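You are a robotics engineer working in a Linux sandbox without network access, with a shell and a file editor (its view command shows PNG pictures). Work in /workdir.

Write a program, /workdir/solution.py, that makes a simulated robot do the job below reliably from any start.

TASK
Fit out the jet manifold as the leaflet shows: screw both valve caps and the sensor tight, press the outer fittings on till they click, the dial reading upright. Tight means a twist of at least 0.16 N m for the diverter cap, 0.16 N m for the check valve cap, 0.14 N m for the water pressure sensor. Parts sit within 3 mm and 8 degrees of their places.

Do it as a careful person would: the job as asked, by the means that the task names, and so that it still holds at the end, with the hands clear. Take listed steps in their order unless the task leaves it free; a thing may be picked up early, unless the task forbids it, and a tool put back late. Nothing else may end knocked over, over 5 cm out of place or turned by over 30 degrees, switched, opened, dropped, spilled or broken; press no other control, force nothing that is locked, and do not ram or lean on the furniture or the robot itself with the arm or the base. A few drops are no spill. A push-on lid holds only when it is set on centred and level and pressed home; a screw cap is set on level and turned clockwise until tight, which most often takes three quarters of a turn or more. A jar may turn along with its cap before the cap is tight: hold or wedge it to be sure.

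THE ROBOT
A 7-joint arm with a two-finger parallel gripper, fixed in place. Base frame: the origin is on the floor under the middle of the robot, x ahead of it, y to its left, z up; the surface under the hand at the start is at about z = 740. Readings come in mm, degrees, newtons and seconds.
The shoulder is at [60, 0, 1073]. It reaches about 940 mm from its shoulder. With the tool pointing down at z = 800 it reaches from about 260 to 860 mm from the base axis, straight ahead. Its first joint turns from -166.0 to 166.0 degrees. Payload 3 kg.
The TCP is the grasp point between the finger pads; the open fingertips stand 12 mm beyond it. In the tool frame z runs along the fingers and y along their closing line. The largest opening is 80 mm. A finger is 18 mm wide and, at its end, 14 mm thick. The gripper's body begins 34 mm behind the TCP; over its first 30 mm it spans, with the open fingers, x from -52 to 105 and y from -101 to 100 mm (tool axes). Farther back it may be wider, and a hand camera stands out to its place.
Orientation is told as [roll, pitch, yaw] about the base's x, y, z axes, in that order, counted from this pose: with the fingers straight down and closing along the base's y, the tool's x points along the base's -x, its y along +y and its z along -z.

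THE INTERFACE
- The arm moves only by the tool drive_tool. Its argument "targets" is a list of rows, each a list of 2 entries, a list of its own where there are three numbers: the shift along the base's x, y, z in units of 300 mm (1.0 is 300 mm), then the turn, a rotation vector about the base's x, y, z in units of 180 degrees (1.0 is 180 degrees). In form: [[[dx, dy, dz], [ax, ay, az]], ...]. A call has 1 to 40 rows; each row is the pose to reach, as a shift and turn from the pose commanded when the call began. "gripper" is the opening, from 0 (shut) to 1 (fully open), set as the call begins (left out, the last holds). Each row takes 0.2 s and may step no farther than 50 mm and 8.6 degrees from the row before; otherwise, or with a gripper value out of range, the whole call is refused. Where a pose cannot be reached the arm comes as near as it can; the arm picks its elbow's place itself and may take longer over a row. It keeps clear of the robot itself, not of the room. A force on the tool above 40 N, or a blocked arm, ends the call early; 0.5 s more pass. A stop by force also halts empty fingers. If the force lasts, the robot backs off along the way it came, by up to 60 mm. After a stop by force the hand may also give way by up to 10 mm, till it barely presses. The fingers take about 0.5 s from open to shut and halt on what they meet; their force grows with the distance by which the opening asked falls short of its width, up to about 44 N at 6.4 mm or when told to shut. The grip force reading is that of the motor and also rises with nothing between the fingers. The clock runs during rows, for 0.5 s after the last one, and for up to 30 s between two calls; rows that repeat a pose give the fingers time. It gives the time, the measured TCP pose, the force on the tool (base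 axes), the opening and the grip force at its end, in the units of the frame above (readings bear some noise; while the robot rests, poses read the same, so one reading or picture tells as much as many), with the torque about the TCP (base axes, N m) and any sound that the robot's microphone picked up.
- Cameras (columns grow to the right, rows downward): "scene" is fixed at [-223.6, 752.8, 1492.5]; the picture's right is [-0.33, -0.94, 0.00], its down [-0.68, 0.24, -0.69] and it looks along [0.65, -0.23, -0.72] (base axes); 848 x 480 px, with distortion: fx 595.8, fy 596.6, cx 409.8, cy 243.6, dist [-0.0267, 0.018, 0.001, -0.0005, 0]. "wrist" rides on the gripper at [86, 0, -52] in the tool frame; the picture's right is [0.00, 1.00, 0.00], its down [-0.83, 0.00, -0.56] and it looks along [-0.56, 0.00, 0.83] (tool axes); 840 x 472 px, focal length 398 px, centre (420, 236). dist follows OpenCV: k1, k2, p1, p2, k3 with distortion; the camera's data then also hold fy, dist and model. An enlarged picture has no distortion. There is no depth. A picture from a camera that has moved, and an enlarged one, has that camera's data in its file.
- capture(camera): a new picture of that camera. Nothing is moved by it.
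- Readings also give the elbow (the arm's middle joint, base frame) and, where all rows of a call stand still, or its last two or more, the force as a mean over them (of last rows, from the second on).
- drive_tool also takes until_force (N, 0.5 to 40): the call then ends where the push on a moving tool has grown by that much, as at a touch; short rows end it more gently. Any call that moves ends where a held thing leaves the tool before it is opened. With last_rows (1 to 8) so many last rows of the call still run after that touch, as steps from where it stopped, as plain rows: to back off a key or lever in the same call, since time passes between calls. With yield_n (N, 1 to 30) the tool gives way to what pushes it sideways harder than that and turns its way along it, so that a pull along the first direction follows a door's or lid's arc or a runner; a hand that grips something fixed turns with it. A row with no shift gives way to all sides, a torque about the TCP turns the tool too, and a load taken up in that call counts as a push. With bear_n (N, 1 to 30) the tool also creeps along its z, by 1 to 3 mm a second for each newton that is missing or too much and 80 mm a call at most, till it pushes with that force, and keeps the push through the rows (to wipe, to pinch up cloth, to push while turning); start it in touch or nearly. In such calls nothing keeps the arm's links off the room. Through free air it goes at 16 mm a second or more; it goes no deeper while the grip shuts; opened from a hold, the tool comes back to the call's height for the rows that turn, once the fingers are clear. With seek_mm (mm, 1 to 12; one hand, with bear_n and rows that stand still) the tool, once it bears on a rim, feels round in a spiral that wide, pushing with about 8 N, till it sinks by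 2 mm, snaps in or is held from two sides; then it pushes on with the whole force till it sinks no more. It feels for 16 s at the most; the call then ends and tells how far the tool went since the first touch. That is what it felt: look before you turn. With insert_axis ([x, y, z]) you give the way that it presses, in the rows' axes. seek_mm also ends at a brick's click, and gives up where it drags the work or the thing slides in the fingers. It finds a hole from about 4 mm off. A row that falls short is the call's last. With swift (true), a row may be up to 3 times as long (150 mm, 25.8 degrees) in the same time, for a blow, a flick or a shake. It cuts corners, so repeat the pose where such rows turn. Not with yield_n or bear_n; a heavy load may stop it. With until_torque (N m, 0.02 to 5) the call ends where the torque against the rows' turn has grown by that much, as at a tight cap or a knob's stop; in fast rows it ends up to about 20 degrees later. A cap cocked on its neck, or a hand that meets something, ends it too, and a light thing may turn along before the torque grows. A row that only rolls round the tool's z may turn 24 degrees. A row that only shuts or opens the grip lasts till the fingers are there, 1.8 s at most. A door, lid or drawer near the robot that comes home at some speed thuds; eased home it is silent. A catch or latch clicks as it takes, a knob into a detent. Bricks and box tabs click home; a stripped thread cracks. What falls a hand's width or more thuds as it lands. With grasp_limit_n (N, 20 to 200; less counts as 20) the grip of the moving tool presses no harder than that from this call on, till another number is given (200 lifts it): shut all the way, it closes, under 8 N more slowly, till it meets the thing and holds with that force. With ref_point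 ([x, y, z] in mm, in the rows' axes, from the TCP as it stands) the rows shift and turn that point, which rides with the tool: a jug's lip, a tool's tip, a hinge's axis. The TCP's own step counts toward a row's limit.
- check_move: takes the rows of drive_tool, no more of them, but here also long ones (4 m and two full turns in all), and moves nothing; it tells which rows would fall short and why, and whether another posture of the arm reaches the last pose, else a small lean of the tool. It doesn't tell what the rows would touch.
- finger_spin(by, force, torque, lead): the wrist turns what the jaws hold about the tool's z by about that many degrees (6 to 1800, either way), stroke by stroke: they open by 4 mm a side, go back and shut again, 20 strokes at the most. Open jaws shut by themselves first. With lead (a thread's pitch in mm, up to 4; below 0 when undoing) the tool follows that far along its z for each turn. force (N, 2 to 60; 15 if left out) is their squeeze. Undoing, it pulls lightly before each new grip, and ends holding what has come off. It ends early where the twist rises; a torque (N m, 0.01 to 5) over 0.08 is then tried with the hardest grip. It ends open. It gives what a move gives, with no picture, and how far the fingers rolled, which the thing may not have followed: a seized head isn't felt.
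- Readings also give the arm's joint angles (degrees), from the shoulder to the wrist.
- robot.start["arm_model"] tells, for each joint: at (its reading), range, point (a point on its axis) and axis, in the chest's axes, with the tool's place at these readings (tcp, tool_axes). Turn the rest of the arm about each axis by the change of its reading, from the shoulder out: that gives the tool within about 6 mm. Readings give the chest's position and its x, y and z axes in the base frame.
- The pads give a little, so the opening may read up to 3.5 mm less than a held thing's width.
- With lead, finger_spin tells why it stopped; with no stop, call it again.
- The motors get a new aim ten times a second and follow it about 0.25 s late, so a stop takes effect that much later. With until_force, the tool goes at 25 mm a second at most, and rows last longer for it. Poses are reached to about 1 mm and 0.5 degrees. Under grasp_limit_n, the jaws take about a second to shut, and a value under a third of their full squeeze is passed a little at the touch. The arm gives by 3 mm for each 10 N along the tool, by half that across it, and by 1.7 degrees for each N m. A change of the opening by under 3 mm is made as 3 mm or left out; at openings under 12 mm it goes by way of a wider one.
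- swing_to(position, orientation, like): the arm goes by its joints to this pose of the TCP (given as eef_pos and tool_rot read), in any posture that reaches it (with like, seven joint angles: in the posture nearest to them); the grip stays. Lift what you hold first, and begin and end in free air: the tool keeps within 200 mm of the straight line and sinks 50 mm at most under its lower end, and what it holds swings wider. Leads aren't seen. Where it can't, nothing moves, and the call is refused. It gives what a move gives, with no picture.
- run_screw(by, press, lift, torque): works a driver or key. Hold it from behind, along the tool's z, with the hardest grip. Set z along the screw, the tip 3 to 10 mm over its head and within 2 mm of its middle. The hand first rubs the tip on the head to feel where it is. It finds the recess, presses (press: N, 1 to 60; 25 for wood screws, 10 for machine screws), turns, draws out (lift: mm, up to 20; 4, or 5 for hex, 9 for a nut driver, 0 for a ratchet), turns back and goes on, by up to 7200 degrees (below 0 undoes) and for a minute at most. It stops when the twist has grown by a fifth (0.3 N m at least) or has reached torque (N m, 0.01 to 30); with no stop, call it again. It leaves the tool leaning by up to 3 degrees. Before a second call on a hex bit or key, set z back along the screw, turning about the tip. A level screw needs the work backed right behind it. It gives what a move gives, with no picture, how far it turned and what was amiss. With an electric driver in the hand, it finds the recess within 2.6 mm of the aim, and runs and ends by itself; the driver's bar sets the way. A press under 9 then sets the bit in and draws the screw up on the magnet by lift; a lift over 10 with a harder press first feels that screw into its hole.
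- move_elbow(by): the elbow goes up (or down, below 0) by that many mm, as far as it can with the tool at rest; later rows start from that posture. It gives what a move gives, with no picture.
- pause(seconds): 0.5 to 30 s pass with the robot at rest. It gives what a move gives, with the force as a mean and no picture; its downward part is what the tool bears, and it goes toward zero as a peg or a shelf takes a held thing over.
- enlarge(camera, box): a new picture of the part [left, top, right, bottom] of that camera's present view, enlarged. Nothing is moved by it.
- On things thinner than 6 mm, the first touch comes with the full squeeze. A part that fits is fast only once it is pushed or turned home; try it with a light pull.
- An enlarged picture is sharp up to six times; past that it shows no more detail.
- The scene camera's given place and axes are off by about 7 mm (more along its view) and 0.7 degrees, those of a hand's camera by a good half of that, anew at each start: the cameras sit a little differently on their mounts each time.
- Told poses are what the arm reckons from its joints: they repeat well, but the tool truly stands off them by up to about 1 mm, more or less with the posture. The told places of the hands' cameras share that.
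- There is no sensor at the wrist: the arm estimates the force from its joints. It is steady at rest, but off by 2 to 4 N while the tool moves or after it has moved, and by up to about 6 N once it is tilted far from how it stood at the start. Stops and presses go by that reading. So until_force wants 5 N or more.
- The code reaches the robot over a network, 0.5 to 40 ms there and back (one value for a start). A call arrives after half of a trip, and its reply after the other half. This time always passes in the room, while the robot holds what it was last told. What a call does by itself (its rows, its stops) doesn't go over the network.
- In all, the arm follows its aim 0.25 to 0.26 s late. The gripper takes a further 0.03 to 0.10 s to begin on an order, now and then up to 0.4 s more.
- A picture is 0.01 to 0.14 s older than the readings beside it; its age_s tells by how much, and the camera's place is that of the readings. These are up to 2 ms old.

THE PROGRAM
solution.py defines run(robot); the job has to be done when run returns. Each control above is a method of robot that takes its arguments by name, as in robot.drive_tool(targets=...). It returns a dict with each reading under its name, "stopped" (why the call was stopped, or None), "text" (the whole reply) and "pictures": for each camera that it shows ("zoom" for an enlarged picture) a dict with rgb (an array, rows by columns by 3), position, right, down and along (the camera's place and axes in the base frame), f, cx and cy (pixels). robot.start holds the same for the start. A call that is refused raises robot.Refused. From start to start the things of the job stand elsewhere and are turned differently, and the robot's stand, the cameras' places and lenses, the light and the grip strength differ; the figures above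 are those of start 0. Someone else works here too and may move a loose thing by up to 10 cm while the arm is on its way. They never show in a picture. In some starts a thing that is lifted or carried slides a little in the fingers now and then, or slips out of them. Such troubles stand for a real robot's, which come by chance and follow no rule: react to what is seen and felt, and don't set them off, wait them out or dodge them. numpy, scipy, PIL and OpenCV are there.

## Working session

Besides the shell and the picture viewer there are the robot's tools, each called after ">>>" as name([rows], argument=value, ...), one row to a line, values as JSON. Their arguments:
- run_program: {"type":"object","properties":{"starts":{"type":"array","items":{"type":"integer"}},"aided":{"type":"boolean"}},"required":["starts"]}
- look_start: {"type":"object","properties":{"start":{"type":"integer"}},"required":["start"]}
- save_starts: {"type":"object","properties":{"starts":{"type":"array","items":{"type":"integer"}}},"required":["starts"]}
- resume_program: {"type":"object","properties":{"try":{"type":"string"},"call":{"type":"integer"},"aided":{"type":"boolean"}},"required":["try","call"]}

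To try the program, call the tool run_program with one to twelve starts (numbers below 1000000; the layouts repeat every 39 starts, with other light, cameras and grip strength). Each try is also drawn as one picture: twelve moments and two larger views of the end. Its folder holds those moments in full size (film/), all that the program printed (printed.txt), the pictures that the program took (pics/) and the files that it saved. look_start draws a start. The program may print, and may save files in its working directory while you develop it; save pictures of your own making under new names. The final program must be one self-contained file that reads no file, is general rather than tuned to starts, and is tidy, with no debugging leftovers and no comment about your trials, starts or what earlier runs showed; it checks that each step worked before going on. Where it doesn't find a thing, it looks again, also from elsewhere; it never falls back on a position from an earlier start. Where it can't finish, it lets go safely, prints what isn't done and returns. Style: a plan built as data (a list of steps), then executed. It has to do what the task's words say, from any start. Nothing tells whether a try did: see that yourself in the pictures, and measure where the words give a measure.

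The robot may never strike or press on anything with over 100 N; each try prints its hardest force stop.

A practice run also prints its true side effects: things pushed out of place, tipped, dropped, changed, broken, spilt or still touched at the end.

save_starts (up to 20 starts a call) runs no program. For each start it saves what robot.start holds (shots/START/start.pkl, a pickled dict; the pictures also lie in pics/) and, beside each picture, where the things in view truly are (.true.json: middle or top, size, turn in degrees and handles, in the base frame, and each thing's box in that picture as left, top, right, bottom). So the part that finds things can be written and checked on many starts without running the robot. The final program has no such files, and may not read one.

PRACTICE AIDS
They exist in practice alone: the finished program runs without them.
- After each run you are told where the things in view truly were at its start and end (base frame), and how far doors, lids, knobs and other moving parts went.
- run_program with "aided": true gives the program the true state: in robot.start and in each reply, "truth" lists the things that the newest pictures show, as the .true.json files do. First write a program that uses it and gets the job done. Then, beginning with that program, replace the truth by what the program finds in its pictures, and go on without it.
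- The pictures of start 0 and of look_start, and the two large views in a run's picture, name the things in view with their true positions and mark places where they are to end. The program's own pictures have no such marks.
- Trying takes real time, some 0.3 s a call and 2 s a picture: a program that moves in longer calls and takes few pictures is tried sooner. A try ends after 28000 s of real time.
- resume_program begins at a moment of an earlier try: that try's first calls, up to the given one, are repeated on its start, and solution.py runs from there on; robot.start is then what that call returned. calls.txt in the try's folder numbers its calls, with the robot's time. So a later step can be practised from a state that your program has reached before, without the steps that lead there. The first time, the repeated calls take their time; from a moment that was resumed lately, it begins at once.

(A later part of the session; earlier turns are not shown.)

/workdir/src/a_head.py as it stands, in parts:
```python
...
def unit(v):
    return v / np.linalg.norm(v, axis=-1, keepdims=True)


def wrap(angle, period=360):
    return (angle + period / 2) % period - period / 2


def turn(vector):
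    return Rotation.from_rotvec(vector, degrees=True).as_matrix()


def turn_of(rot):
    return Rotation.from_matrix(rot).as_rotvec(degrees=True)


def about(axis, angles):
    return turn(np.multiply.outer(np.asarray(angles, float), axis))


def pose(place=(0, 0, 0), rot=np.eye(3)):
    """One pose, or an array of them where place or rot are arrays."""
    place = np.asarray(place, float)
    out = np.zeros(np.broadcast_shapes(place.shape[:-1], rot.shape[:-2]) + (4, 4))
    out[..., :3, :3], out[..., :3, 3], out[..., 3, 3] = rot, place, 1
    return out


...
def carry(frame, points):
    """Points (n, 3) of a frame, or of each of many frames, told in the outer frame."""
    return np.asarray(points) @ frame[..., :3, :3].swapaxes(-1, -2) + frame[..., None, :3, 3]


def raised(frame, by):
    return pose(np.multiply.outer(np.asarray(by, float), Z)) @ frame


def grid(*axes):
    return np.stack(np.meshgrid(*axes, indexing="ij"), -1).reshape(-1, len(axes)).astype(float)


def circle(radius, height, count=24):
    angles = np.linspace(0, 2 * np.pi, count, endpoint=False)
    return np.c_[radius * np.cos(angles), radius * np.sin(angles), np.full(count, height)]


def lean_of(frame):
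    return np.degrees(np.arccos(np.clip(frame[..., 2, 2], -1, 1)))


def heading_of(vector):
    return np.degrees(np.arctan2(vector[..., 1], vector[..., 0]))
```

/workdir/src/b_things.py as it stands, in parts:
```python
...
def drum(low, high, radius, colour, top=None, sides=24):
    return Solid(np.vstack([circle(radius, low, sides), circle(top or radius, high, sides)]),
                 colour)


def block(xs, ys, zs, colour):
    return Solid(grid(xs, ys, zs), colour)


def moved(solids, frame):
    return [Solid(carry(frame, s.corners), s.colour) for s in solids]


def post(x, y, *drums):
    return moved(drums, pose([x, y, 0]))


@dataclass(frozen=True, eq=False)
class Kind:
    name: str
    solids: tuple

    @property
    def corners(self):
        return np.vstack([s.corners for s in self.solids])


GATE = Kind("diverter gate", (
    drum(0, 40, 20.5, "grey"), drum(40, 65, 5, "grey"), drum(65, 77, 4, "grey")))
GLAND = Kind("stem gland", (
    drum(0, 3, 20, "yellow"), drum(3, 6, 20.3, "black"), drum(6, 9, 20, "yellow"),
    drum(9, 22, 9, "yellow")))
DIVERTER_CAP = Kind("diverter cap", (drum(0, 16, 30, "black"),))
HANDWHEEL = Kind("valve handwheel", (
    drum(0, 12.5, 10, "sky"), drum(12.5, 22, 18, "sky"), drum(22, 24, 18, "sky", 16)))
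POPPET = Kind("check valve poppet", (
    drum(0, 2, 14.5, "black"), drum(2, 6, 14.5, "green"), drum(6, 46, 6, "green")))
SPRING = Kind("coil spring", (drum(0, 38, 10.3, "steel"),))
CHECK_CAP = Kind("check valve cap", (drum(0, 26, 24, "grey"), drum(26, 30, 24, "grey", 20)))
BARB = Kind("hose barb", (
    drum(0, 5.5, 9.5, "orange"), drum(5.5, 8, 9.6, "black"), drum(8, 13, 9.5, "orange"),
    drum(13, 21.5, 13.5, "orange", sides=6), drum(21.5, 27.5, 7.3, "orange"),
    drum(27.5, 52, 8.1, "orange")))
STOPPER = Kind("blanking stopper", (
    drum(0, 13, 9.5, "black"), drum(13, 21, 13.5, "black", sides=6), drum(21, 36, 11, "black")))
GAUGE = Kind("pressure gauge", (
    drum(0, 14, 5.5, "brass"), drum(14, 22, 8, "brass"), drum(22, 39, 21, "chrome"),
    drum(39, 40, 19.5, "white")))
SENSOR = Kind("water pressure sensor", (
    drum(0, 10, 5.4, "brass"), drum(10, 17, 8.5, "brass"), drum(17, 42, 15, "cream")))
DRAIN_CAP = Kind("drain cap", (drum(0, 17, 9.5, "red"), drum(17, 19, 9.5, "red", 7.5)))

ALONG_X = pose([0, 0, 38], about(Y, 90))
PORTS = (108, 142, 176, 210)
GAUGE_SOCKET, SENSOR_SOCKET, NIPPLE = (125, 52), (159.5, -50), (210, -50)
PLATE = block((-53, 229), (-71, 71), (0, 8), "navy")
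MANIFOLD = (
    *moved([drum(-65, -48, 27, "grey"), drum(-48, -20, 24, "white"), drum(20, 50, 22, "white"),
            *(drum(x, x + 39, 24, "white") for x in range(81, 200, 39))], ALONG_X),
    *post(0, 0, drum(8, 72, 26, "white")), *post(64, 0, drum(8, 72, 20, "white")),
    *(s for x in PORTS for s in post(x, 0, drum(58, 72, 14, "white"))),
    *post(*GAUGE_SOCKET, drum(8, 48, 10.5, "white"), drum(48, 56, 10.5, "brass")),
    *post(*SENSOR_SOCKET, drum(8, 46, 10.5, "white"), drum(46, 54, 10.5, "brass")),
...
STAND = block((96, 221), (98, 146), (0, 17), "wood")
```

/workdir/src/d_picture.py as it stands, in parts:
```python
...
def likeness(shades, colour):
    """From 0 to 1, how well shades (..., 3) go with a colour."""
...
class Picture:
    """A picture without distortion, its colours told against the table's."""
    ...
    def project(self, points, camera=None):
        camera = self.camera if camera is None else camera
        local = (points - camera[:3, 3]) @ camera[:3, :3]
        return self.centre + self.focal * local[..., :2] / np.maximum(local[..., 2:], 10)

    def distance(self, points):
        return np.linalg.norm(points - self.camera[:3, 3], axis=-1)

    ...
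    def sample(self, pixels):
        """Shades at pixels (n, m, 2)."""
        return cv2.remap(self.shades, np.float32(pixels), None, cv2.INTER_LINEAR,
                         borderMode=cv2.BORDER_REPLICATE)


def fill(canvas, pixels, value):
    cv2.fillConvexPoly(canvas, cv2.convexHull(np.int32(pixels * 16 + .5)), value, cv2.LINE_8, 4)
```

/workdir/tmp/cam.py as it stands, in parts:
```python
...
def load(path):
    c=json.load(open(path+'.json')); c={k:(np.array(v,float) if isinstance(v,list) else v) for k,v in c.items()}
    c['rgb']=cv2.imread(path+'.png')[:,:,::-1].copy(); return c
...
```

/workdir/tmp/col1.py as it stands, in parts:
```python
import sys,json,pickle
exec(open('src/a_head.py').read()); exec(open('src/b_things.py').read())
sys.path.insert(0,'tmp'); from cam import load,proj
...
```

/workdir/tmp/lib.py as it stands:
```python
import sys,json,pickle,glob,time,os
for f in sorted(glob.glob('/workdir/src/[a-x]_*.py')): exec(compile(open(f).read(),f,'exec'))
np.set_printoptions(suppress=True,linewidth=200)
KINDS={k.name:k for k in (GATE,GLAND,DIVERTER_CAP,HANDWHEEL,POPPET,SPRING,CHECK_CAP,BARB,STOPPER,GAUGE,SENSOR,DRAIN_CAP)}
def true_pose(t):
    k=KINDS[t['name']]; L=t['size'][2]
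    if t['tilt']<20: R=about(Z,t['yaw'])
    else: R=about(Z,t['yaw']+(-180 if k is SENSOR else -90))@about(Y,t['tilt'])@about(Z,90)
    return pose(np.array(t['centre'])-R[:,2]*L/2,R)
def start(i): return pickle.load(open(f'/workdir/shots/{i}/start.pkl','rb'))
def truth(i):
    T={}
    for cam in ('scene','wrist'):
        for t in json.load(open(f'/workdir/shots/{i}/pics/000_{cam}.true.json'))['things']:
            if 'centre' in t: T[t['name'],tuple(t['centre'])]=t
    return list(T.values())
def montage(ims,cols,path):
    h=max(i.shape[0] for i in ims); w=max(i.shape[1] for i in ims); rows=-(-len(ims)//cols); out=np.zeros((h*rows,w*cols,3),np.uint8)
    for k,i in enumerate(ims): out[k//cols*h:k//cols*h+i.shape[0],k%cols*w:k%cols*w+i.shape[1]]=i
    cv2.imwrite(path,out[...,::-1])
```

```bash
cd /workdir && python3 - <<'EOF'
s=open('src/b_things.py').read()
a=s.index('@dataclass(frozen=True, eq=False)\nclass Kind'); b=s.index('ALONG_X =')
s=s[:a]+'''@dataclass(frozen=True, eq=False)
class Kind:
    name: str
    solids: tuple
    grips: tuple            # (height, radius) where the pads may hold it, the usual one first
    rests: tuple = (0,)     # leans at which it rests on a level top, the usual one first
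    folds: int = 0          # how often its outline repeats round its axis; 0 where it is round

    @property
    def corners(self):
        return np.vstack([s.corners for s in self.solids])

    @property
    def length(self):
        return self.corners[:, 2].max()


GATE = Kind("diverter gate", (
    drum(0, 40, 20.5, "grey"), drum(40, 65, 5, "grey"), drum(65, 77, 4, "grey")),
    ((60.5, 5), (30, 20.5)), folds=2)
GLAND = Kind("stem gland", (
    drum(0, 3, 20, "yellow"), drum(3, 6, 20.3, "black"), drum(6, 9, 20, "yellow"),
    drum(9, 22, 9, "yellow")), ((17.5, 9),))
DIVERTER_CAP = Kind("diverter cap", (drum(0, 16, 30, "black"),), ((10, 30),))
HANDWHEEL = Kind("valve handwheel", (
    drum(0, 12.5, 10, "sky"), drum(12.5, 22, 18, "sky"), drum(22, 24, 18, "sky", 16)),
    ((16, 19),), folds=8)
POPPET = Kind("check valve poppet", (
    drum(0, 2, 14.5, "black"), drum(2, 6, 14.5, "green"), drum(6, 46, 6, "green")), ((40, 6),))
SPRING = Kind("coil spring", (drum(0, 38, 10.3, "steel"),), ((32, 10.3),))
CHECK_CAP = Kind("check valve cap", (drum(0, 26, 24, "grey"), drum(26, 30, 24, "grey", 20)),
                 ((20, 24),))
BARB = Kind("hose barb", (
    drum(0, 5.5, 9.5, "orange"), drum(5.5, 8, 9.6, "black"), drum(8, 13, 9.5, "orange"),
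    drum(13, 21.5, 13.5, "orange", sides=6), drum(21.5, 27.5, 7.3, "orange"),
    drum(27.5, 52, 8.1, "orange")), ((37, 8.6),), (96,), 6)
STOPPER = Kind("blanking stopper", (
    drum(0, 13, 9.5, "black"), drum(13, 21, 13.5, "black", sides=6), drum(21, 36, 11, "black")),
    ((33, 11),), (90,), 6)
GAUGE = Kind("pressure gauge", (
    drum(0, 14, 5.5, "brass"), drum(14, 22, 8, "brass"), drum(22, 39, 21, "chrome"),
    drum(39, 40, 19.5, "white")), ((34, 21),), folds=1)
SENSOR = Kind("water pressure sensor", (
    drum(0, 10, 5.4, "brass"), drum(10, 17, 8.5, "brass"), drum(17, 42, 15, "cream"),
    drum(42, 50, 9, None)), ((31, 15),), (90,))
DRAIN_CAP = Kind("drain cap", (drum(0, 17, 9.5, "red"), drum(17, 19, 9.5, "red", 7.5)),
                 ((11, 9.5),))

'''+s[b:]
s=s.rstrip()+'''
FURNITURE = (
    block((-500, -211), (-264, 450), (0, 161), None),       # the bench
    block((-500, -340), (-80, 240), (0, 400), None),        # its grinder
    block((-500, 700), (375, 450), (0, 900), None),         # the wall
    *(block((x, x + 490), (168 + z * .75, 375), (0, z + 8), None)   # the two leaflets
      for x in (-140, 450) for z in range(0, 272, 8)),
    block((453, 583), (-52, 85), (0, 50), None),            # the next job's jig and parts
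    *post(435, 14, drum(0, 42, 20, None)),
    *(s for x, y in grid((480, 556), (-20, 45)) for s in post(x, y, drum(0, 132, 6, None))),
    *post(433.5, -120, drum(0, 64, 13, None)), *post(494, -130, drum(0, 23, 16, None)),
    block((525, 700), (-200, 170), (0, 40), None))

# A step: the part, its place (x, y, height of its foot when home), the height of its foot where
# it starts to go in, how it is made fast, its turn in the leaflet and the twist that it needs.
Step = namedtuple("Step", "kind place entry how spin twist", defaults=(0, 0))
PLAN = (
    Step(GATE, (0, 0, 20), 72, "set"),
    Step(GLAND, (0, 0, 60), 97, "set"),
    Step(DIVERTER_CAP, (0, 0, 60), 97, "screw", twist=.16),
    Step(HANDWHEEL, (0, 0, 84), 97, "press"),
    Step(POPPET, (64, 0, 38), 72, "set"),
    Step(SPRING, (64, 0, 44), 84, "set"),
    Step(CHECK_CAP, (64, 0, 60), 84, "screw", twist=.16),
    Step(BARB, (PORTS[0], 0, 58), 72, "press", 90),
    Step(BARB, (PORTS[1], 0, 58), 72, "press", 90),
    Step(STOPPER, (PORTS[2], 0, 58), 72, "press", 90),
    Step(BARB, (PORTS[3], 0, 58), 72, "press", 90),
    Step(GAUGE, (*GAUGE_SOCKET, 46), 58, "press"),
    Step(SENSOR, (*SENSOR_SOCKET, 44), 55, "screw", twist=.14),
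    Step(DRAIN_CAP, (*NIPPLE, 46.5), 58, "press"))


@dataclass(eq=False)
class Part:
    kind: Kind
    pose: np.ndarray
    fitted: bool = False

    @property
    def solids(self):
        return moved(self.kind.solids, self.pose)

    @property
    def middle(self):
        return self.pose[:3, 3] + self.pose[:3, 2] * self.kind.length / 2


'''
open('src/b_things.py','w').write(s)
EOF
cat > src/c_body.py <<'EOF'
# ---------------------------------------------------------------- the robot's body and the room

PAD = 6         # how far beyond the TCP the pads take a part
TIP = 12        # and how far the fingertips reach


def shell(xs, ys, zs, spacing=8):
    """Points on the faces of a box."""
    points = grid(*(np.linspace(a, b, math.ceil((b - a) / spacing) + 1) for a, b in (xs, ys, zs)))
    return points[((points == points.min(0)) | (points == points.max(0))).any(1)]


FINGER = np.array([(x, y, z) for z in (TIP, 6, 0, -6, -12, -17, -23, -34) for x in (-9, 0, 9)
                   for y in np.linspace(0, np.interp(-z, (6, 23), (14, 26)), 4)])
PALM = np.vstack([
    shell((-19, 19), (-101, 101), (-50, -34), 10), shell((-28, 28), (-101, 101), (-100, -62), 19),
    shell((-52, -28), (-17, 17), (-82, -44), 12),
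    shell((63, 93), (-14, 14), (-65, -35), 10), shell((93, 105), (-14, 14), (-75, -48), 14),
    circle(48, -105), circle(70, -120, 32)])
BALL = np.vstack([[-Z], circle(.5, -.87, 8), circle(.87, -.5, 12), circle(1, 0, 12)])


def fingers(opening):
    finger = FINGER + Y * opening / 2
    return np.vstack([finger, finger * [1, -1, 1]])


class Kinematics:
    """The arm's joints as a product of turns, for many postures at once; in the base frame."""

    def __init__(self, start):
        model = start["arm_model"]
        chest = pose(start["chest position"], np.array(start["chest axes"], float).T)
        self.home = np.array(model["at"], float)
        self.low, self.high = np.array(model["range"], float).T
        self.points = carry(chest, model["point"])
        self.axes = unit(np.array(model["axis"]) @ chest[:3, :3].T)
        self.tool = chest @ pose(model["tcp"], turn(turn_of(np.array(model["tool_axes"]).T)))

    def forward(self, joints):
        """Points on the joints, their axes and the tool's pose for postures (n, 7)."""
        link, points, axes = pose(np.zeros((len(joints), 3))), [], []
        for point, axis, angles in zip(self.points, self.axes, (joints - self.home).T):
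            points.append(link[:, :3, :3] @ point + link[:, :3, 3])
            axes.append(link[:, :3, :3] @ axis)
            rot = about(axis, angles)
            link = link @ pose(point - rot @ point, rot)
        return np.stack(points, 1), np.stack(axes, 1), link @ self.tool

    def inverse(self, tools, seed=None):
        """Elbow-up postures for tool poses (n, 4, 4), and which of the poses they reach."""
        joints = np.tile([0., 30, 0, 110, 0, 45, 0], (len(tools), 1))
        joints[:, 0] = heading_of(tools[:, :3, 3] - self.points[0])
        joints[:, 6] = wrap(joints[:, 0] - heading_of(tools[:, :3, 1]) + 135) - 45
        if seed is not None:
            joints[:] = seed
        spare = np.array([6, 6, 6, 14, 6, 8, 6])
        for k in range(40):
            points, axes, now = self.forward(joints)
            miss = np.hstack([(tools - now)[:, :3, 3] / 300, np.radians(turn_of(
                tools[:, :3, :3] @ now[:, :3, :3].swapaxes(1, 2)))])
            slope = np.concatenate([np.cross(axes, now[:, None, :3, 3] - points) / 300, axes], 2)
            solve = slope @ np.linalg.inv(slope.swapaxes(1, 2) @ slope + 1e-3 * np.eye(6))
            wish = np.radians(joints) * [0, 0, -.5, 0, -.25, 0, 0] * (k < 30)
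            left = miss - np.einsum("nji,nj->ni", slope, wish)
            step = np.degrees(wish + np.einsum("nji,ni->nj", solve, left))
            step /= np.maximum(1, abs(step).max(1, keepdims=True) / 15)
            joints = np.clip(joints + step, self.low + spare, self.high - spare)
        return joints, np.linalg.norm(miss, axis=1) < 2e-3

    def links(self, joints):
        """Points on the undersides of wrist and forearm."""
        points, _, tool = self.forward(joints)
        elbow, wrist = points[:, 3], points[:, 4]
        balls = [(tool[:, :3, 3] - tool[:, :3, 2] * 200, 62), (wrist, 75),
                 *((wrist + (elbow - wrist) * share, 65) for share in (.25, .5, .75))]
        return np.concatenate([centre[:, None] + BALL * radius for centre, radius in balls], 1)


class Heights:
    """How high all that stands in the room reaches, on a millimetre grid, with growing margins."""

    MARGINS = (1.5, 3, 6, 10, 16)
    CORNER, SIZE = np.array([-480, -560]), np.array([1160, 1000])

    def __init__(self, parts):
        slices = []
        for solid in (*MANIFOLD, STAND, *FURNITURE, *(s for p in parts for s in p.solids)):
            heights = solid.corners[:, 2]
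            levels = np.unique(heights.round(1))
            levels = levels[np.linspace(0, len(levels) - 1, 5).round().astype(int)]
            slices += [(top, solid.corners[heights >= low - .1, :2])
                       for low, top in zip(levels, levels[1:]) if top > low]
        slices.sort(key=lambda s: s[0])
        outlines = [cv2.convexHull(np.int32((s[1] - self.CORNER) * 16)) for s in slices]
        self.maps = np.full((len(self.MARGINS), *self.SIZE[::-1]), 15, np.int16)
        for tenths, margin in zip(self.maps, self.MARGINS):
            low, high = np.int32(PLATE.corners[[0, -1], :2] - self.CORNER + [[-margin], [margin]])
            tenths[low[1]:high[1] + 1, low[0]:high[0] + 1] = 95
            for (top, _), outline in zip(slices, outlines):
                height = int((top + margin) * 10)
                cv2.fillConvexPoly(tenths, outline, height, cv2.LINE_8, 4)
                cv2.polylines(tenths, [outline], True, height, int(2 * margin - 1), cv2.LINE_8, 4)

    def room(self, points):
        """The widest margin that each set of points (n, m, 3) keeps; 0 where it has none."""
        cells = np.clip(np.rint(points[..., :2] - self.CORNER), 0, self.SIZE - 1).astype(np.int32)
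        cells, tenths = cells[..., 1] * self.SIZE[0] + cells[..., 0], points[..., 2] * 10
        room, clear = np.zeros(len(points)), np.arange(len(points))
        for heights, margin in zip(self.maps, self.MARGINS):
            clear = clear[(tenths[clear] >= heights.ravel()[cells[clear]]).all(1)]
            room[clear] = margin
        return room

    def risk(self, tools, opening):
        """What it costs to put the hand at these poses; infinite where it would touch."""
        levels = (0, *self.MARGINS)
        risk = np.concatenate([
            np.interp(self.room(carry(some, fingers(opening))), levels, (1e3, 3, 1.2, .4, .1, 0))
            + np.interp(self.room(carry(some, PALM)), levels, (1e3, 1e3, 4, 1.5, .5, 0))
            for some in np.array_split(tools, len(tools) // 300 + 1)])
        return np.where(risk < 1e3, risk, np.inf)


def floor_under(place):
    """The height of the top that a thing at this place rests on."""
    for top in (STAND, PLATE):
        if ((place[:2] > top.corners[0, :2]) & (place[:2] < top.corners[-1, :2])).all():
            return top.corners[-1, 2]
    return 0.


def resting(kind, x, y, heading, lean, floor=None):
    """The pose of a part that rests with its middle over x, y and its top towards heading."""
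    rot = about(Z, heading) @ about(Y, lean) @ about(Z, 90 if lean else 0)
    foot = np.array([x, y, 0]) - rot[:, 2] * kind.length / 2
    floor = floor_under(np.array([x, y])) if floor is None else floor
    foot[2] = floor - (kind.corners @ rot[2]).min()
    return pose(foot, rot)


EOF
cat > src/e_planner.py <<'EOF'
# ---------------------------------------------------------------- choosing how to hold and move

# A hold: the tool's pose, the part's width there, the opening to come with, and its cost.
Holds = namedtuple("Holds", "tool width opening cost")
Move = namedtuple("Move", "pick width opening pick_joints goal place place_joints cost")
LOOK_BACK = 70      # how far the hand stands back along its fingers for a close look


def skin(kind):
    """Points all over a part's sides, in its own frame."""
    rows = []
    for solid in kind.solids:
        low, high = np.split(solid.corners, 2)
        count = int(high[0, 2] - low[0, 2]) // 2 + 2
        rows += [low + (high - low) * share for share in np.linspace(0, 1, count)]
    return np.vstack(rows)


def side_holds(part, height, radius):
    """Tool poses that close across a part's axis, all round it and at all slants."""
    level = heading_of(np.cross(Z, part.pose[:3, 2]) @ part.pose[:3, :3]) - 90
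    angles = grid(np.arange(0, 360, 10) + (level if lean_of(part.pose) > 20 else 0),
                  np.arange(-180, 180, 6))
    rots = about(Z, angles[:, 0]) @ about(Y, angles[:, 1]) @ DOWN
    return part.pose @ pose(Z * height - rots[:, :, 2] * PAD, rots), 2 * radius


def end_holds(part):
    """Tool poses that close on the two ends of a lying part."""
    rots = about(Z, np.arange(0, 360, 8)) @ about(X, 90)
    rots = np.concatenate([rots, rots @ about(Z, 180)])
    return (part.pose @ pose(Z * part.kind.length / 2 - rots[:, :, 2] * PAD, rots),
            part.kind.length)


def holds_on(part, heights, any_hold):
    """The holds that the room allows; with any_hold, also those only fit to shift the part."""
    families = [(*side_holds(part, *grip), 1.5 * k) for k, grip in enumerate(part.kind.grips)]
    if any_hold and lean_of(part.pose) > 60 and part.kind.length < 60:
        families.append((*end_holds(part), 3))
    points = carry(part.pose, skin(part.kind))
    floor, found = points[:, 2].min(), []
    for tools, width, extra in families:
        tools = tools[tools[:, 2, 2] < -math.cos(math.radians(51))]
        for slack, price in ((8, 0), (4, 1)):
            opening = min(width + 2 * slack, 80)
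            tool = tools.copy()
            up = unit(Z - tool[:, :3, 1] * tool[:, 2:3, 1])
            lift = np.maximum(floor + 2.2 - carry(tool, fingers(opening))[..., 2].min(1), 0)
            tool[:, :3, 3] += up * (lift / up[:, 2])[:, None]
            x, y, z = np.moveaxis(carry(inverse(tool), points), 2, 0)
            between = (abs(x) < 9) & (z < TIP)
            fits = ((lift < 5.5) & ((abs(y) * between).max(1) < width / 2 + 1)
                    & ~((z < -31) & (x > -55)).any(1))
            tool, lift = tool[fits], lift[fits]
            cost = (extra + price + lift / 5 + ((180 - lean_of(tool)) / 35) ** 2
                    + (tool[:, 2, 1] * 4) ** 2 + heights.risk(tool, opening))
            for back in (20, 45, LOOK_BACK):
                cost += heights.risk(tool @ pose(-Z * back), opening) / 10
            keep = np.isfinite(cost)
            found.append((tool[keep], np.full(keep.sum(), width), np.full(keep.sum(), opening),
                          cost[keep]))
    return Holds(*map(np.concatenate, zip(*found)))


class Planner:
    def __init__(self, kinematics, frame):
        self.kinematics, self.frame = kinematics, frame

    def postures(self, tools, heights, seed=None):
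        """Postures for these tool poses, and what they cost; infinite where there is none."""
        joints, reached = self.kinematics.inverse(self.frame @ tools, seed)
        links = carry(inverse(self.frame), self.kinematics.links(joints))
        spare = np.minimum(joints - self.kinematics.low, self.kinematics.high - joints)
        cost = (np.maximum(1 - spare / 25, 0).sum(1) + np.maximum(1 - joints[:, 5] / 15, 0) / 2
                + np.maximum(1 - joints[:, 3] / 50, 0) * 3)
        return joints, np.where(reached & (heights.room(links) >= 10), cost, np.inf)

    def strokes(self, tools, aways, heights):
        """Postures at aways, from which the arm can go straight to tools; and their cost."""
        joints, cost = self.postures(tools, heights)
        away_joints, away_cost = self.postures(aways, heights, joints)
        smooth = abs(away_joints - joints).max(1) < 45
        return away_joints, np.where(smooth, (cost + away_cost) / 2, np.inf)

    def picks(self, part, heights, any_hold, hand=None):
        """The best holds that the arm can reach, of each slant some; and their postures."""
        holds = holds_on(part, heights, any_hold)
        if hand is not None:
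            apart = turn_of(holds.tool[:, :3, :3] @ hand[:3, :3].T)
            holds.cost[:] += np.minimum(np.linalg.norm(apart, axis=1) / 10, 1.5)
        order = np.argsort(holds.cost)
        slant = np.rint(holds.tool[order, :3, 0] @ part.pose[:3, 2] * 9) + holds.width[order] * 50
        rank = np.array([(slant[:k] == value).sum() for k, value in enumerate(slant)])
        holds = Holds(*(column[order[rank < 24][:400]] for column in holds))
        if not len(holds.cost):
            return holds, None
        joints, cost = self.strokes(holds.tool, holds.tool @ pose(-Z * LOOK_BACK), heights)
        holds.cost[:] += cost
        keep = np.isfinite(cost)
        return Holds(*(column[keep] for column in holds)), joints[keep]

    def places(self, grasps, widths, costs, goals, prices, rise, heights):
        """The cheapest pair of a grasp (the tool in the part's frame) and a goal, or None."""
        which, goal = grid(range(len(grasps)), range(len(goals))).astype(int).T
        tools = goals[goal] @ grasps[which]
        cost = costs[which] + prices[goal] + ((180 - lean_of(tools)) / 35) ** 2
        keep = np.flatnonzero(lean_of(tools) > 112)
        keep = keep[np.argsort(cost[keep])[:2500]]
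        for width in np.unique(widths):
            some = keep[widths[which[keep]] == width]
            cost[some] += heights.risk(tools[some], width + 7)
        keep = keep[np.argsort(cost[keep])[:250]]
        keep = keep[np.isfinite(cost[keep])]
        if not len(keep):
            return None
        joints, effort = self.strokes(tools[keep], raised(tools[keep], rise), heights)
        best = np.argmin(cost[keep] + effort)
        total, k = cost[keep[best]] + effort[best], keep[best]
        return (which[k], goals[goal[k]], tools[k], joints[best], total) if total < 1e3 else None

    def move(self, part, goals, prices, rise, heights, any_hold=False, hand=None):
        """The cheapest way to take a part and bring it to one of the goals, or None."""
        holds, joints = self.picks(part, heights, any_hold, hand)
        found = len(holds.cost) and self.places(inverse(part.pose) @ holds.tool, holds.width,
                                                holds.cost, goals, prices, rise, heights)
        if not found:
            return None
        k, *rest = found
        return Move(holds.tool[k], holds.width[k], holds.opening[k], joints[k], *rest)


EOF
cat >> tmp/lib.py <<'EOF'
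def exactM(i):
    x,y,yaw,ex=pickle.load(open('/workdir/tmp/mpose.pkl','rb'))[i%39]
    if i%39==5: y=36
    R=about(Z,yaw)[:2,:2]; o={-90:(665,36.6),-45:(338.3,673.5),-135:(573.5,-384.9)}[yaw]
    d=(np.array([x,y])-o)@R; d=np.round(d/50)*50
    return pose([*(o+R@d),740],about(Z,yaw))
EOF
cat > tmp/p1.py <<'EOF'
exec(open('tmp/lib.py').read())
LETGO={GATE:0,GLAND:3,DIVERTER_CAP:6,POPPET:2,SPRING:4,CHECK_CAP:6,SENSOR:6}
allp=[]
for i in map(int,sys.argv[1:]):
    t0=time.time(); M=exactM(i); pl=Planner(Kinematics(start(i)),M); parts=[Part(KINDS[t['name']],inverse(M)@true_pose(t)) for t in truth(i) if t['name'] in KINDS]
    out=[]
    for st in PLAN:
        cand=[p for p in parts if p.kind is st.kind and not p.fitted]
        if not cand: out.append('?'); continue
        sp=np.arange(0,360,10) if st.kind is not GAUGE else np.array([0.])
        goals=pose(np.add(st.place,[0,0,LETGO.get(st.kind,0)]),about(Z,sp)); res=[]
        for p in cand:
            H=Heights([o for o in parts if o is not p]); m=pl.move(p,goals,np.zeros(len(goals)),st.entry-st.place[2]+15,H)
            res.append((m.cost if m else np.inf,p,m,H))
        c,p,m,H=min(res,key=lambda r:r[0])
        if c>9:
            h,_=pl.picks(p,H,True); out.append(f"{st.kind.name[-7:]}{p.middle.round().astype(int)}:{c:.0f}/{h.cost.min() if len(h.cost) else np.inf:.0f}")
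        elif st.how=='screw' and st.kind is not SENSOR and lean_of(m.place)<179: out.append(f'{st.kind.name[:5]}lean')
        p.pose=pose(st.place); p.fitted=True
    print(i,len(parts),round(time.time()-t0),*out,flush=True)
EOF
(python3 tmp/p1.py $(seq 0 19) > tmp/o1.txt &  python3 tmp/p1.py $(seq 20 38) > tmp/o2.txt; wait); cat tmp/o1.txt tmp/o2.txt
```

```text
0 14 7  spring[-84 112  19]:inf/1 se barb[ 152 -154   11]:inf/0 se barb[  66 -246   11]:inf/0 stopper[244 -13  12]:inf/inf e gauge[287 171  20]:inf/3
1 14 6 diverlean  spring[-170  122   19]:inf/inf checklean se barb[307 -50  11]:inf/4 stopper[ 155 -156   12]:inf/0 se barb[251 -23  11]:inf/8  sensor[357  20  15]:9/1
2 14 6 diverlean checklean se barb[  18 -106   11]:inf/3 se barb[-73 104  11]:inf/inf se barb[ 296 -143   11]:inf/0  sensor[322   0  15]:inf/0
3 14 7 m gland[  4 106  11]:inf/1 diverlean  poppet[-140   90   23]:inf/inf  spring[-165 -133   19]:inf/1 stopper[385   9  12]:inf/3 se barb[ -90 -270   11]:inf/0  sensor[ 369 -100   15]:inf/1
4 14 8 diverlean checklean se barb[-159  -64   11]:inf/inf stopper[274  74  12]:inf/4 se barb[ -97 -118   11]:inf/1
5 14 6 diverlean checklean se barb[ 150 -189   11]:10/0 stopper[253 -40  12]:inf/inf se barb[ -39 -102   11]:inf/1  sensor[45 54 23]:inf/inf
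6 14 7 diverlean se barb[ 289 -118   11]:inf/0 stopper[ 374 -163   12]:inf/0 se barb[ 196 -116   11]:inf/0  sensor[-46 119  15]:inf/4
7 14 6 checklean se barb[-183   61   11]:inf/7 se barb[ 265 -140   11]:inf/0 stopper[ -73 -256   12]:inf/0 se barb[248  54  11]:inf/2  sensor[374  22  15]:inf/3
8 14 6 m gland[-147  -11   11]:inf/2 diverlean  poppet[-148 -138   23]:inf/0 se barb[ 344 -126   11]:inf/0  sensor[ 186 -134   15]:inf/0
9 14 6 se barb[ 214 -129   11]:inf/2 stopper[ 124 -100   12]:inf/4 se barb[ 157 -225   11]:inf/1  sensor[-21 -68  23]:inf/3
10 14 8 diverlean checklean se barb[-109   -3   11]:inf/6 se barb[-116 -199   11]:inf/0 stopper[260  12  12]:10/2 se barb[322 139  11]:inf/6  sensor[ 350 -217   15]:inf/0
11 14 7 m gland[-84   9  11]:inf/5 diverlean checklean se barb[366  21  11]:inf/1 stopper[270 136  12]:inf/7 se barb[362 -85  11]:inf/3
12 14 8 diverlean ndwheel[-92  25  12]:inf/inf  spring[-78  94  19]:inf/2 se barb[ 41 115  11]:inf/7 se barb[ -13 -138   11]:inf/0 se barb[398 -64  11]:inf/2
13 14 7 m gland[-142   93   11]:inf/2 se barb[ -1 117  11]:inf/2 se barb[  25 -100   11]:inf/4 se barb[ 292 -102   11]:inf/0 ain cap[253  13  10]:9/6
14 14 6  spring[-103  141   19]:inf/1 se barb[-138 -164   11]:inf/0 se barb[276 114  11]:inf/6  sensor[311  33  15]:inf/0
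15 14 6 m gland[-94  20  11]:inf/4 se barb[254 -44  11]:inf/5 stopper[316 -40  12]:9/0 se barb[155 -59  11]:inf/inf  sensor[ 42 168  15]:inf/inf
16 14 6 diverlean se barb[ 193 -121   11]:inf/0 se barb[277  69  11]:inf/0 stopper[376 -38  12]:11/1 se barb[  0 -98  11]:inf/3  sensor[97 68 23]:inf/inf ain cap[142 -93  10]:9/6
17 14 5  spring[-66 -15  19]:inf/inf se barb[35 85 11]:inf/8 se barb[302 -11  11]:inf/4 se barb[ 95 -88  11]:inf/inf  sensor[  40 -119   15]:inf/3
18 14 6  spring[-178 -236   19]:inf/2 checklean se barb[ -95 -193   11]:10/0 se barb[ -14 -100   11]:inf/4 stopper[ 165 -110   12]:inf/4 se barb[ 340 -149   11]:inf/1  sensor[ 236 -214   15]:inf/0
19 14 7 se barb[-138  171   11]:inf/inf stopper[-152  -75   12]:inf/inf se barb[  73 -101   11]:inf/inf e gauge[88 92 20]:inf/0  sensor[271 124  15]:inf/6
20 14 6 se barb[278 123  11]:inf/3 stopper[ 1 97 12]:inf/inf se barb[293  49  11]:inf/1  sensor[183  81  23]:inf/inf ain cap[ 64 133  10]:13/4
21 14 5 er gate[ -21 -309   38]:inf/0  poppet[  89 -276   23]:inf/0 checklean se barb[ 293 -133   11]:inf/4 se barb[292 200  11]:inf/inf se barb[ 151 -108   11]:inf/5  sensor[ 244 -101   15]:inf/0
22 14 5 diverlean stopper[ 198 -115   12]:inf/1 se barb[278 119  11]:inf/5  sensor[360 102  15]:inf/0
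23 14 6  spring[-43 101  19]:inf/0 se barb[ 84 -92  11]:inf/4 se barb[ 262 -128   11]:9/0  sensor[384 145  15]:inf/2
24 14 6 ndwheel[-138  143   12]:inf/inf se barb[ -46 -317   11]:inf/0 stopper[67 85 12]:inf/inf se barb[  75 -141   11]:inf/1  sensor[-44  96  15]:inf/inf
25 14 8 se barb[167 -82  12]:inf/inf se barb[ 58 132  11]:inf/inf stopper[254  -1  12]:inf/inf se barb[ 299 -179   11]:inf/1
26 14 7 diverlean  poppet[-70  11  23]:inf/inf se barb[ 259 -282   11]:inf/0  sensor[ 211 -107   15]:inf/1
27 14 7 m gland[-82 -21  11]:inf/5  poppet[-12 144  23]:inf/0 se barb[  19 -104   11]:inf/4 stopper[ 216 -124   12]:inf/1
28 14 7 se barb[258 -47  11]:inf/6 se barb[-123 -126   11]:13/3 stopper[ -80 -269   12]:inf/0 se barb[-124  -25   11]:inf/inf e gauge[ 62 106  21]:inf/inf  sensor[ 10 110  15]:inf/1
29 14 7  spring[  45 -290   19]:inf/1 checklean se barb[ -51 -108   11]:inf/3
30 14 7 diverlean se barb[ 209 -162   11]:inf/0 se barb[-131  -44   11]:inf/inf stopper[-104 -178   12]:inf/0  sensor[ 196 -114   15]:inf/1
31 14 8  poppet[ 19 127  23]:inf/0 se barb[ 219 -225   11]:inf/0 se barb[371  31  11]:9/1  sensor[393 -60  15]:inf/3
32 14 8 diverlean ndwheel[-100   -4   12]:inf/inf  poppet[-80 110  23]:inf/1 se barb[306 113  11]:inf/0 se barb[ 16 -91  11]:inf/8  sensor[-22 108  15]:inf/3
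33 14 7 er gate[-161   63   38]:inf/0 diverlean checklean se barb[250 -31  11]:inf/inf se barb[211 -87  11]:inf/5 se barb[ 124 -155   11]:inf/0
34 14 6 er gate[ -38 -288   38]:inf/0 m gland[-99  -3  11]:inf/4 se barb[422  52  11]:inf/inf se barb[256  68  11]:inf/2  sensor[346 128  15]:inf/0
35 14 6  poppet[  90 -235   23]:inf/0 se barb[ 343 -177   11]:9/0 se barb[-182   28   11]:inf/inf stopper[447 -56  12]:inf/8 se barb[ -8 100  11]:inf/5 e gauge[-148  125   20]:inf/2  sensor[288 -82  15]:inf/0
36 14 6 checklean se barb[ 37 104  11]:inf/2 stopper[ 238 -197   12]:inf/0 se barb[ 117 -205   11]:inf/0  sensor[-139  112   15]:inf/inf
37 14 6 er gate[-39 106  38]:inf/0  spring[-64   6  19]:inf/inf se barb[ 197 -138   11]:inf/0  sensor[ 371 -102   15]:inf/4 ain cap[-63 -59  10]:13/9
38 14 7 diverlean  spring[-168   35   19]:inf/1 checklean se barb[364  43  11]:11/1 se barb[-70  15  11]:inf/inf  sensor[147 -87  15]:inf/4
```

```bash
cd /workdir && cat > src/f_locate.py <<'EOF'
# ---------------------------------------------------------------- finding the manifold

# The edges of its bores: x, y, height, radius.
BORES = ((0, 0, 70.8, 20.85), (64, 0, 70.8, 14.87), *((x, 0, 70.8, 9.82) for x in PORTS))
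TABLE_HEIGHT = 740


def descend(cost, start, steps, rounds=7):
    """A low point of cost near start, by steps along each axis that halve as they fail."""
    best, steps = np.array(start, float), np.diag(np.array(steps, float))
    lowest = cost(best)
    for _ in range(rounds):
        for _ in range(12):
            before = lowest
            for step in steps:
                for trial in (best + step, best - step):
                    value = cost(trial)
                    if value < lowest:
                        best, lowest = trial, value
                        break
            if lowest == before:
                break
        steps /= 2
    return best, lowest


def sight_manifold(picture):
    """The manifold's rough pose in the base frame, and how well the picture shows it there."""
    shrink, middle = 4, pose([88, 0, 0])
    layers = {"table": block((-78, 254), (-96, 96), (0, 0), None).corners, "navy": PLATE.corners,
              "white": np.vstack([s.corners[::3] for s in PIPE])}
    like = {colour: cv2.resize(likeness(picture.shades, colour), None, fx=1 / shrink,
                               fy=1 / shrink, interpolation=cv2.INTER_AREA) for colour in layers}

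    def placed(guess):
        return pose([*guess[:2], TABLE_HEIGHT], about(Z, guess[2])) @ inverse(middle)

    def cost(guess):
        labels, frame = np.zeros(like["navy"].shape, np.uint8), placed(guess)
        for label, corners in enumerate(layers.values(), 1):
            pixels = picture.project(carry(frame, corners), picture.told)
            fill(labels, (pixels + .5) / shrink - .5, label)
        return -picture.holds(pixels).mean() * np.prod([
            cv2.mean(like[colour], np.uint8(labels == label))[0]
            for label, colour in enumerate(layers, 1)])

    places = grid(range(-1000, 1000, 25), range(-1000, 1000, 25), [TABLE_HEIGHT + 8])
    pixels = picture.project(places, picture.told)
    keep = picture.holds(pixels) & (abs(np.hypot(*places.T[:2]) - 675) < 325)
    if not keep.any():
        return None, 0
    near = np.prod([cv2.GaussianBlur(like[colour], (0, 0), blur * 1000 / max(
        picture.told[2, 3] - TABLE_HEIGHT, 500)) for colour, blur in zip(layers, (8, 4, 2.5))], 0)
    columns, rows = np.int32(pixels[keep] / shrink).T
    guesses = [(*place[:2], heading_of(place) - 90 + off) for off in range(-60, 61, 12)
               for place in places[keep][np.argsort(-near[rows, columns])[:400]]]
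    best, lowest = descend(cost, min(guesses, key=cost), (12, 12, 4), 4)
    return placed(best), -lowest


def bore_in(picture, bore, reach):
    """Where a bore's middle is seen, within reach (mm) of where it should be; and how clearly."""
    x, y, height, radius = bore
    inner, outer = (picture.project(circle(radius + off, height, 40) + [x, y, 0])
                    for off in (-.7, .7))
    if not picture.holds(outer).all():
        return None, 0
    step, shift = reach * picture.focal / picture.distance(np.array(bore[:3])) / 16, np.zeros(2)
    for count in (16, 4, 4):
        shifts = shift + grid(*[range(-count, count + 1)] * 2) * step
        dark, light = (picture.sample(ring + shifts[:, None])[..., 2] for ring in (inner, outer))
        contrast = np.clip(light - dark, -.1, .4).mean(1)
        shift, step = shifts[contrast.argmax()], step / 3.5
    return picture.project(np.array(bore[:3])) + shift, contrast.max()


def calibrate(pictures, frame):
    """From the bores in several pictures of the hand's camera: the manifold's pose, how that
    camera sits off its told place, and the misfit in pixels."""
    def unpack(values):
        return (frame @ pose(values[6:9], about(Z, values[9])),
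                pose(values[:3], turn(values[3:6])))

    def misfit(values):
        manifold, mount = unpack(values)
        return np.concatenate([
            *(picture.project(carry(manifold, [bore[:3]])[0], picture.told @ mount) - pixel
              for picture, bore, pixel in seen),
            values[:3] / 40, values[3:6] / 4, values[8:9] / 2])

    values = np.zeros(10)
    for reach in (13, 5, 2, 1):
        manifold, mount = unpack(values)
        seen = []
        for picture in pictures:
            picture.camera = inverse(manifold) @ picture.told @ mount
            for bore in BORES:
                pixel, contrast = bore_in(picture, bore, reach)
                if contrast > .08:
                    seen.append((picture, bore, pixel))
        if len(seen) < 3 * len(pictures):
            return frame, pose(), np.inf
        fit = least_squares(misfit, values, loss="soft_l1", f_scale=.5, x_scale="jac")
        values = fit.x
    return *unpack(values), np.percentile(abs(fit.fun[:-7]), 80)


EOF
python3 - <<'EOF'
s=open('/workdir/src/b_things.py').read()
s=s.replace("MANIFOLD = (\n    *moved([drum(-65","PIPE = (\n    *moved([drum(-65").replace("""drum(58, 72, 14, "white"))),
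    *post(*GAUGE""","""drum(58, 72, 14, "white"))))
MANIFOLD = (
    *PIPE, *post(*GAUGE""")
open('/workdir/src/b_things.py','w').write(s)
EOF
cat >> tmp/lib.py <<'EOF'
def overlay(pic,rgb,solids,col=(255,0,255),scale=1):
    for s in solids:
        c=s.corners
        if ((c-pic.camera[:3,3])@pic.camera[:3,2]).min()<15: continue
        q=(pic.project(c)+.5)*scale-.5
        if len(c)==8:
            for a in range(8):
                for b in (1,2,4):
                    if not a&b: cv2.line(rgb,*[tuple(np.int32(np.clip(q[k],-1e5,1e5)*16)) for k in (a,a|b)],col,1,cv2.LINE_AA,4)
        else:
            cv2.polylines(rgb,[cv2.convexHull(np.int32(q*16)),np.int32(q[len(q)//2:]*16)],True,col,1,cv2.LINE_AA,4)
    return rgb
EOF
cat > tmp/c1.py <<'EOF'
exec(open('tmp/lib.py').read())
log=pickle.load(open('runs/008_start14/log.pkl','rb'))
P=[Picture(l[3],np.array([146,178,164.])) for l in log]
M0=pose([718,133,740],about(Z,-89))
t=time.time(); M,mount,e=calibrate([P[i] for i in (0,7,8,9,14)],M0); print(M[:3,3],heading_of(M[:3,0]),mount[:3,3],turn_of(mount[:3,:3]),e,time.time()-t)
ims=[]
for i in (0,7,8,9,10,14):
    P[i].camera=inverse(M)@P[i].told@mount; ims.append(overlay(P[i],log[i][3]['rgb'].copy(),(*MANIFOLD,PLATE,STAND)))
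montage(ims,2,'tmp/a.png')
EOF
python3 tmp/c1.py
```

```text
[715.04898388 136.66123222 740.00596506] -90.0256878727474 [ 0.28032374  3.10539457 -8.94695874] [ 0.42597806 -0.34057111  0.43369969] 0.26846414968570115 0.41078972816467285
```

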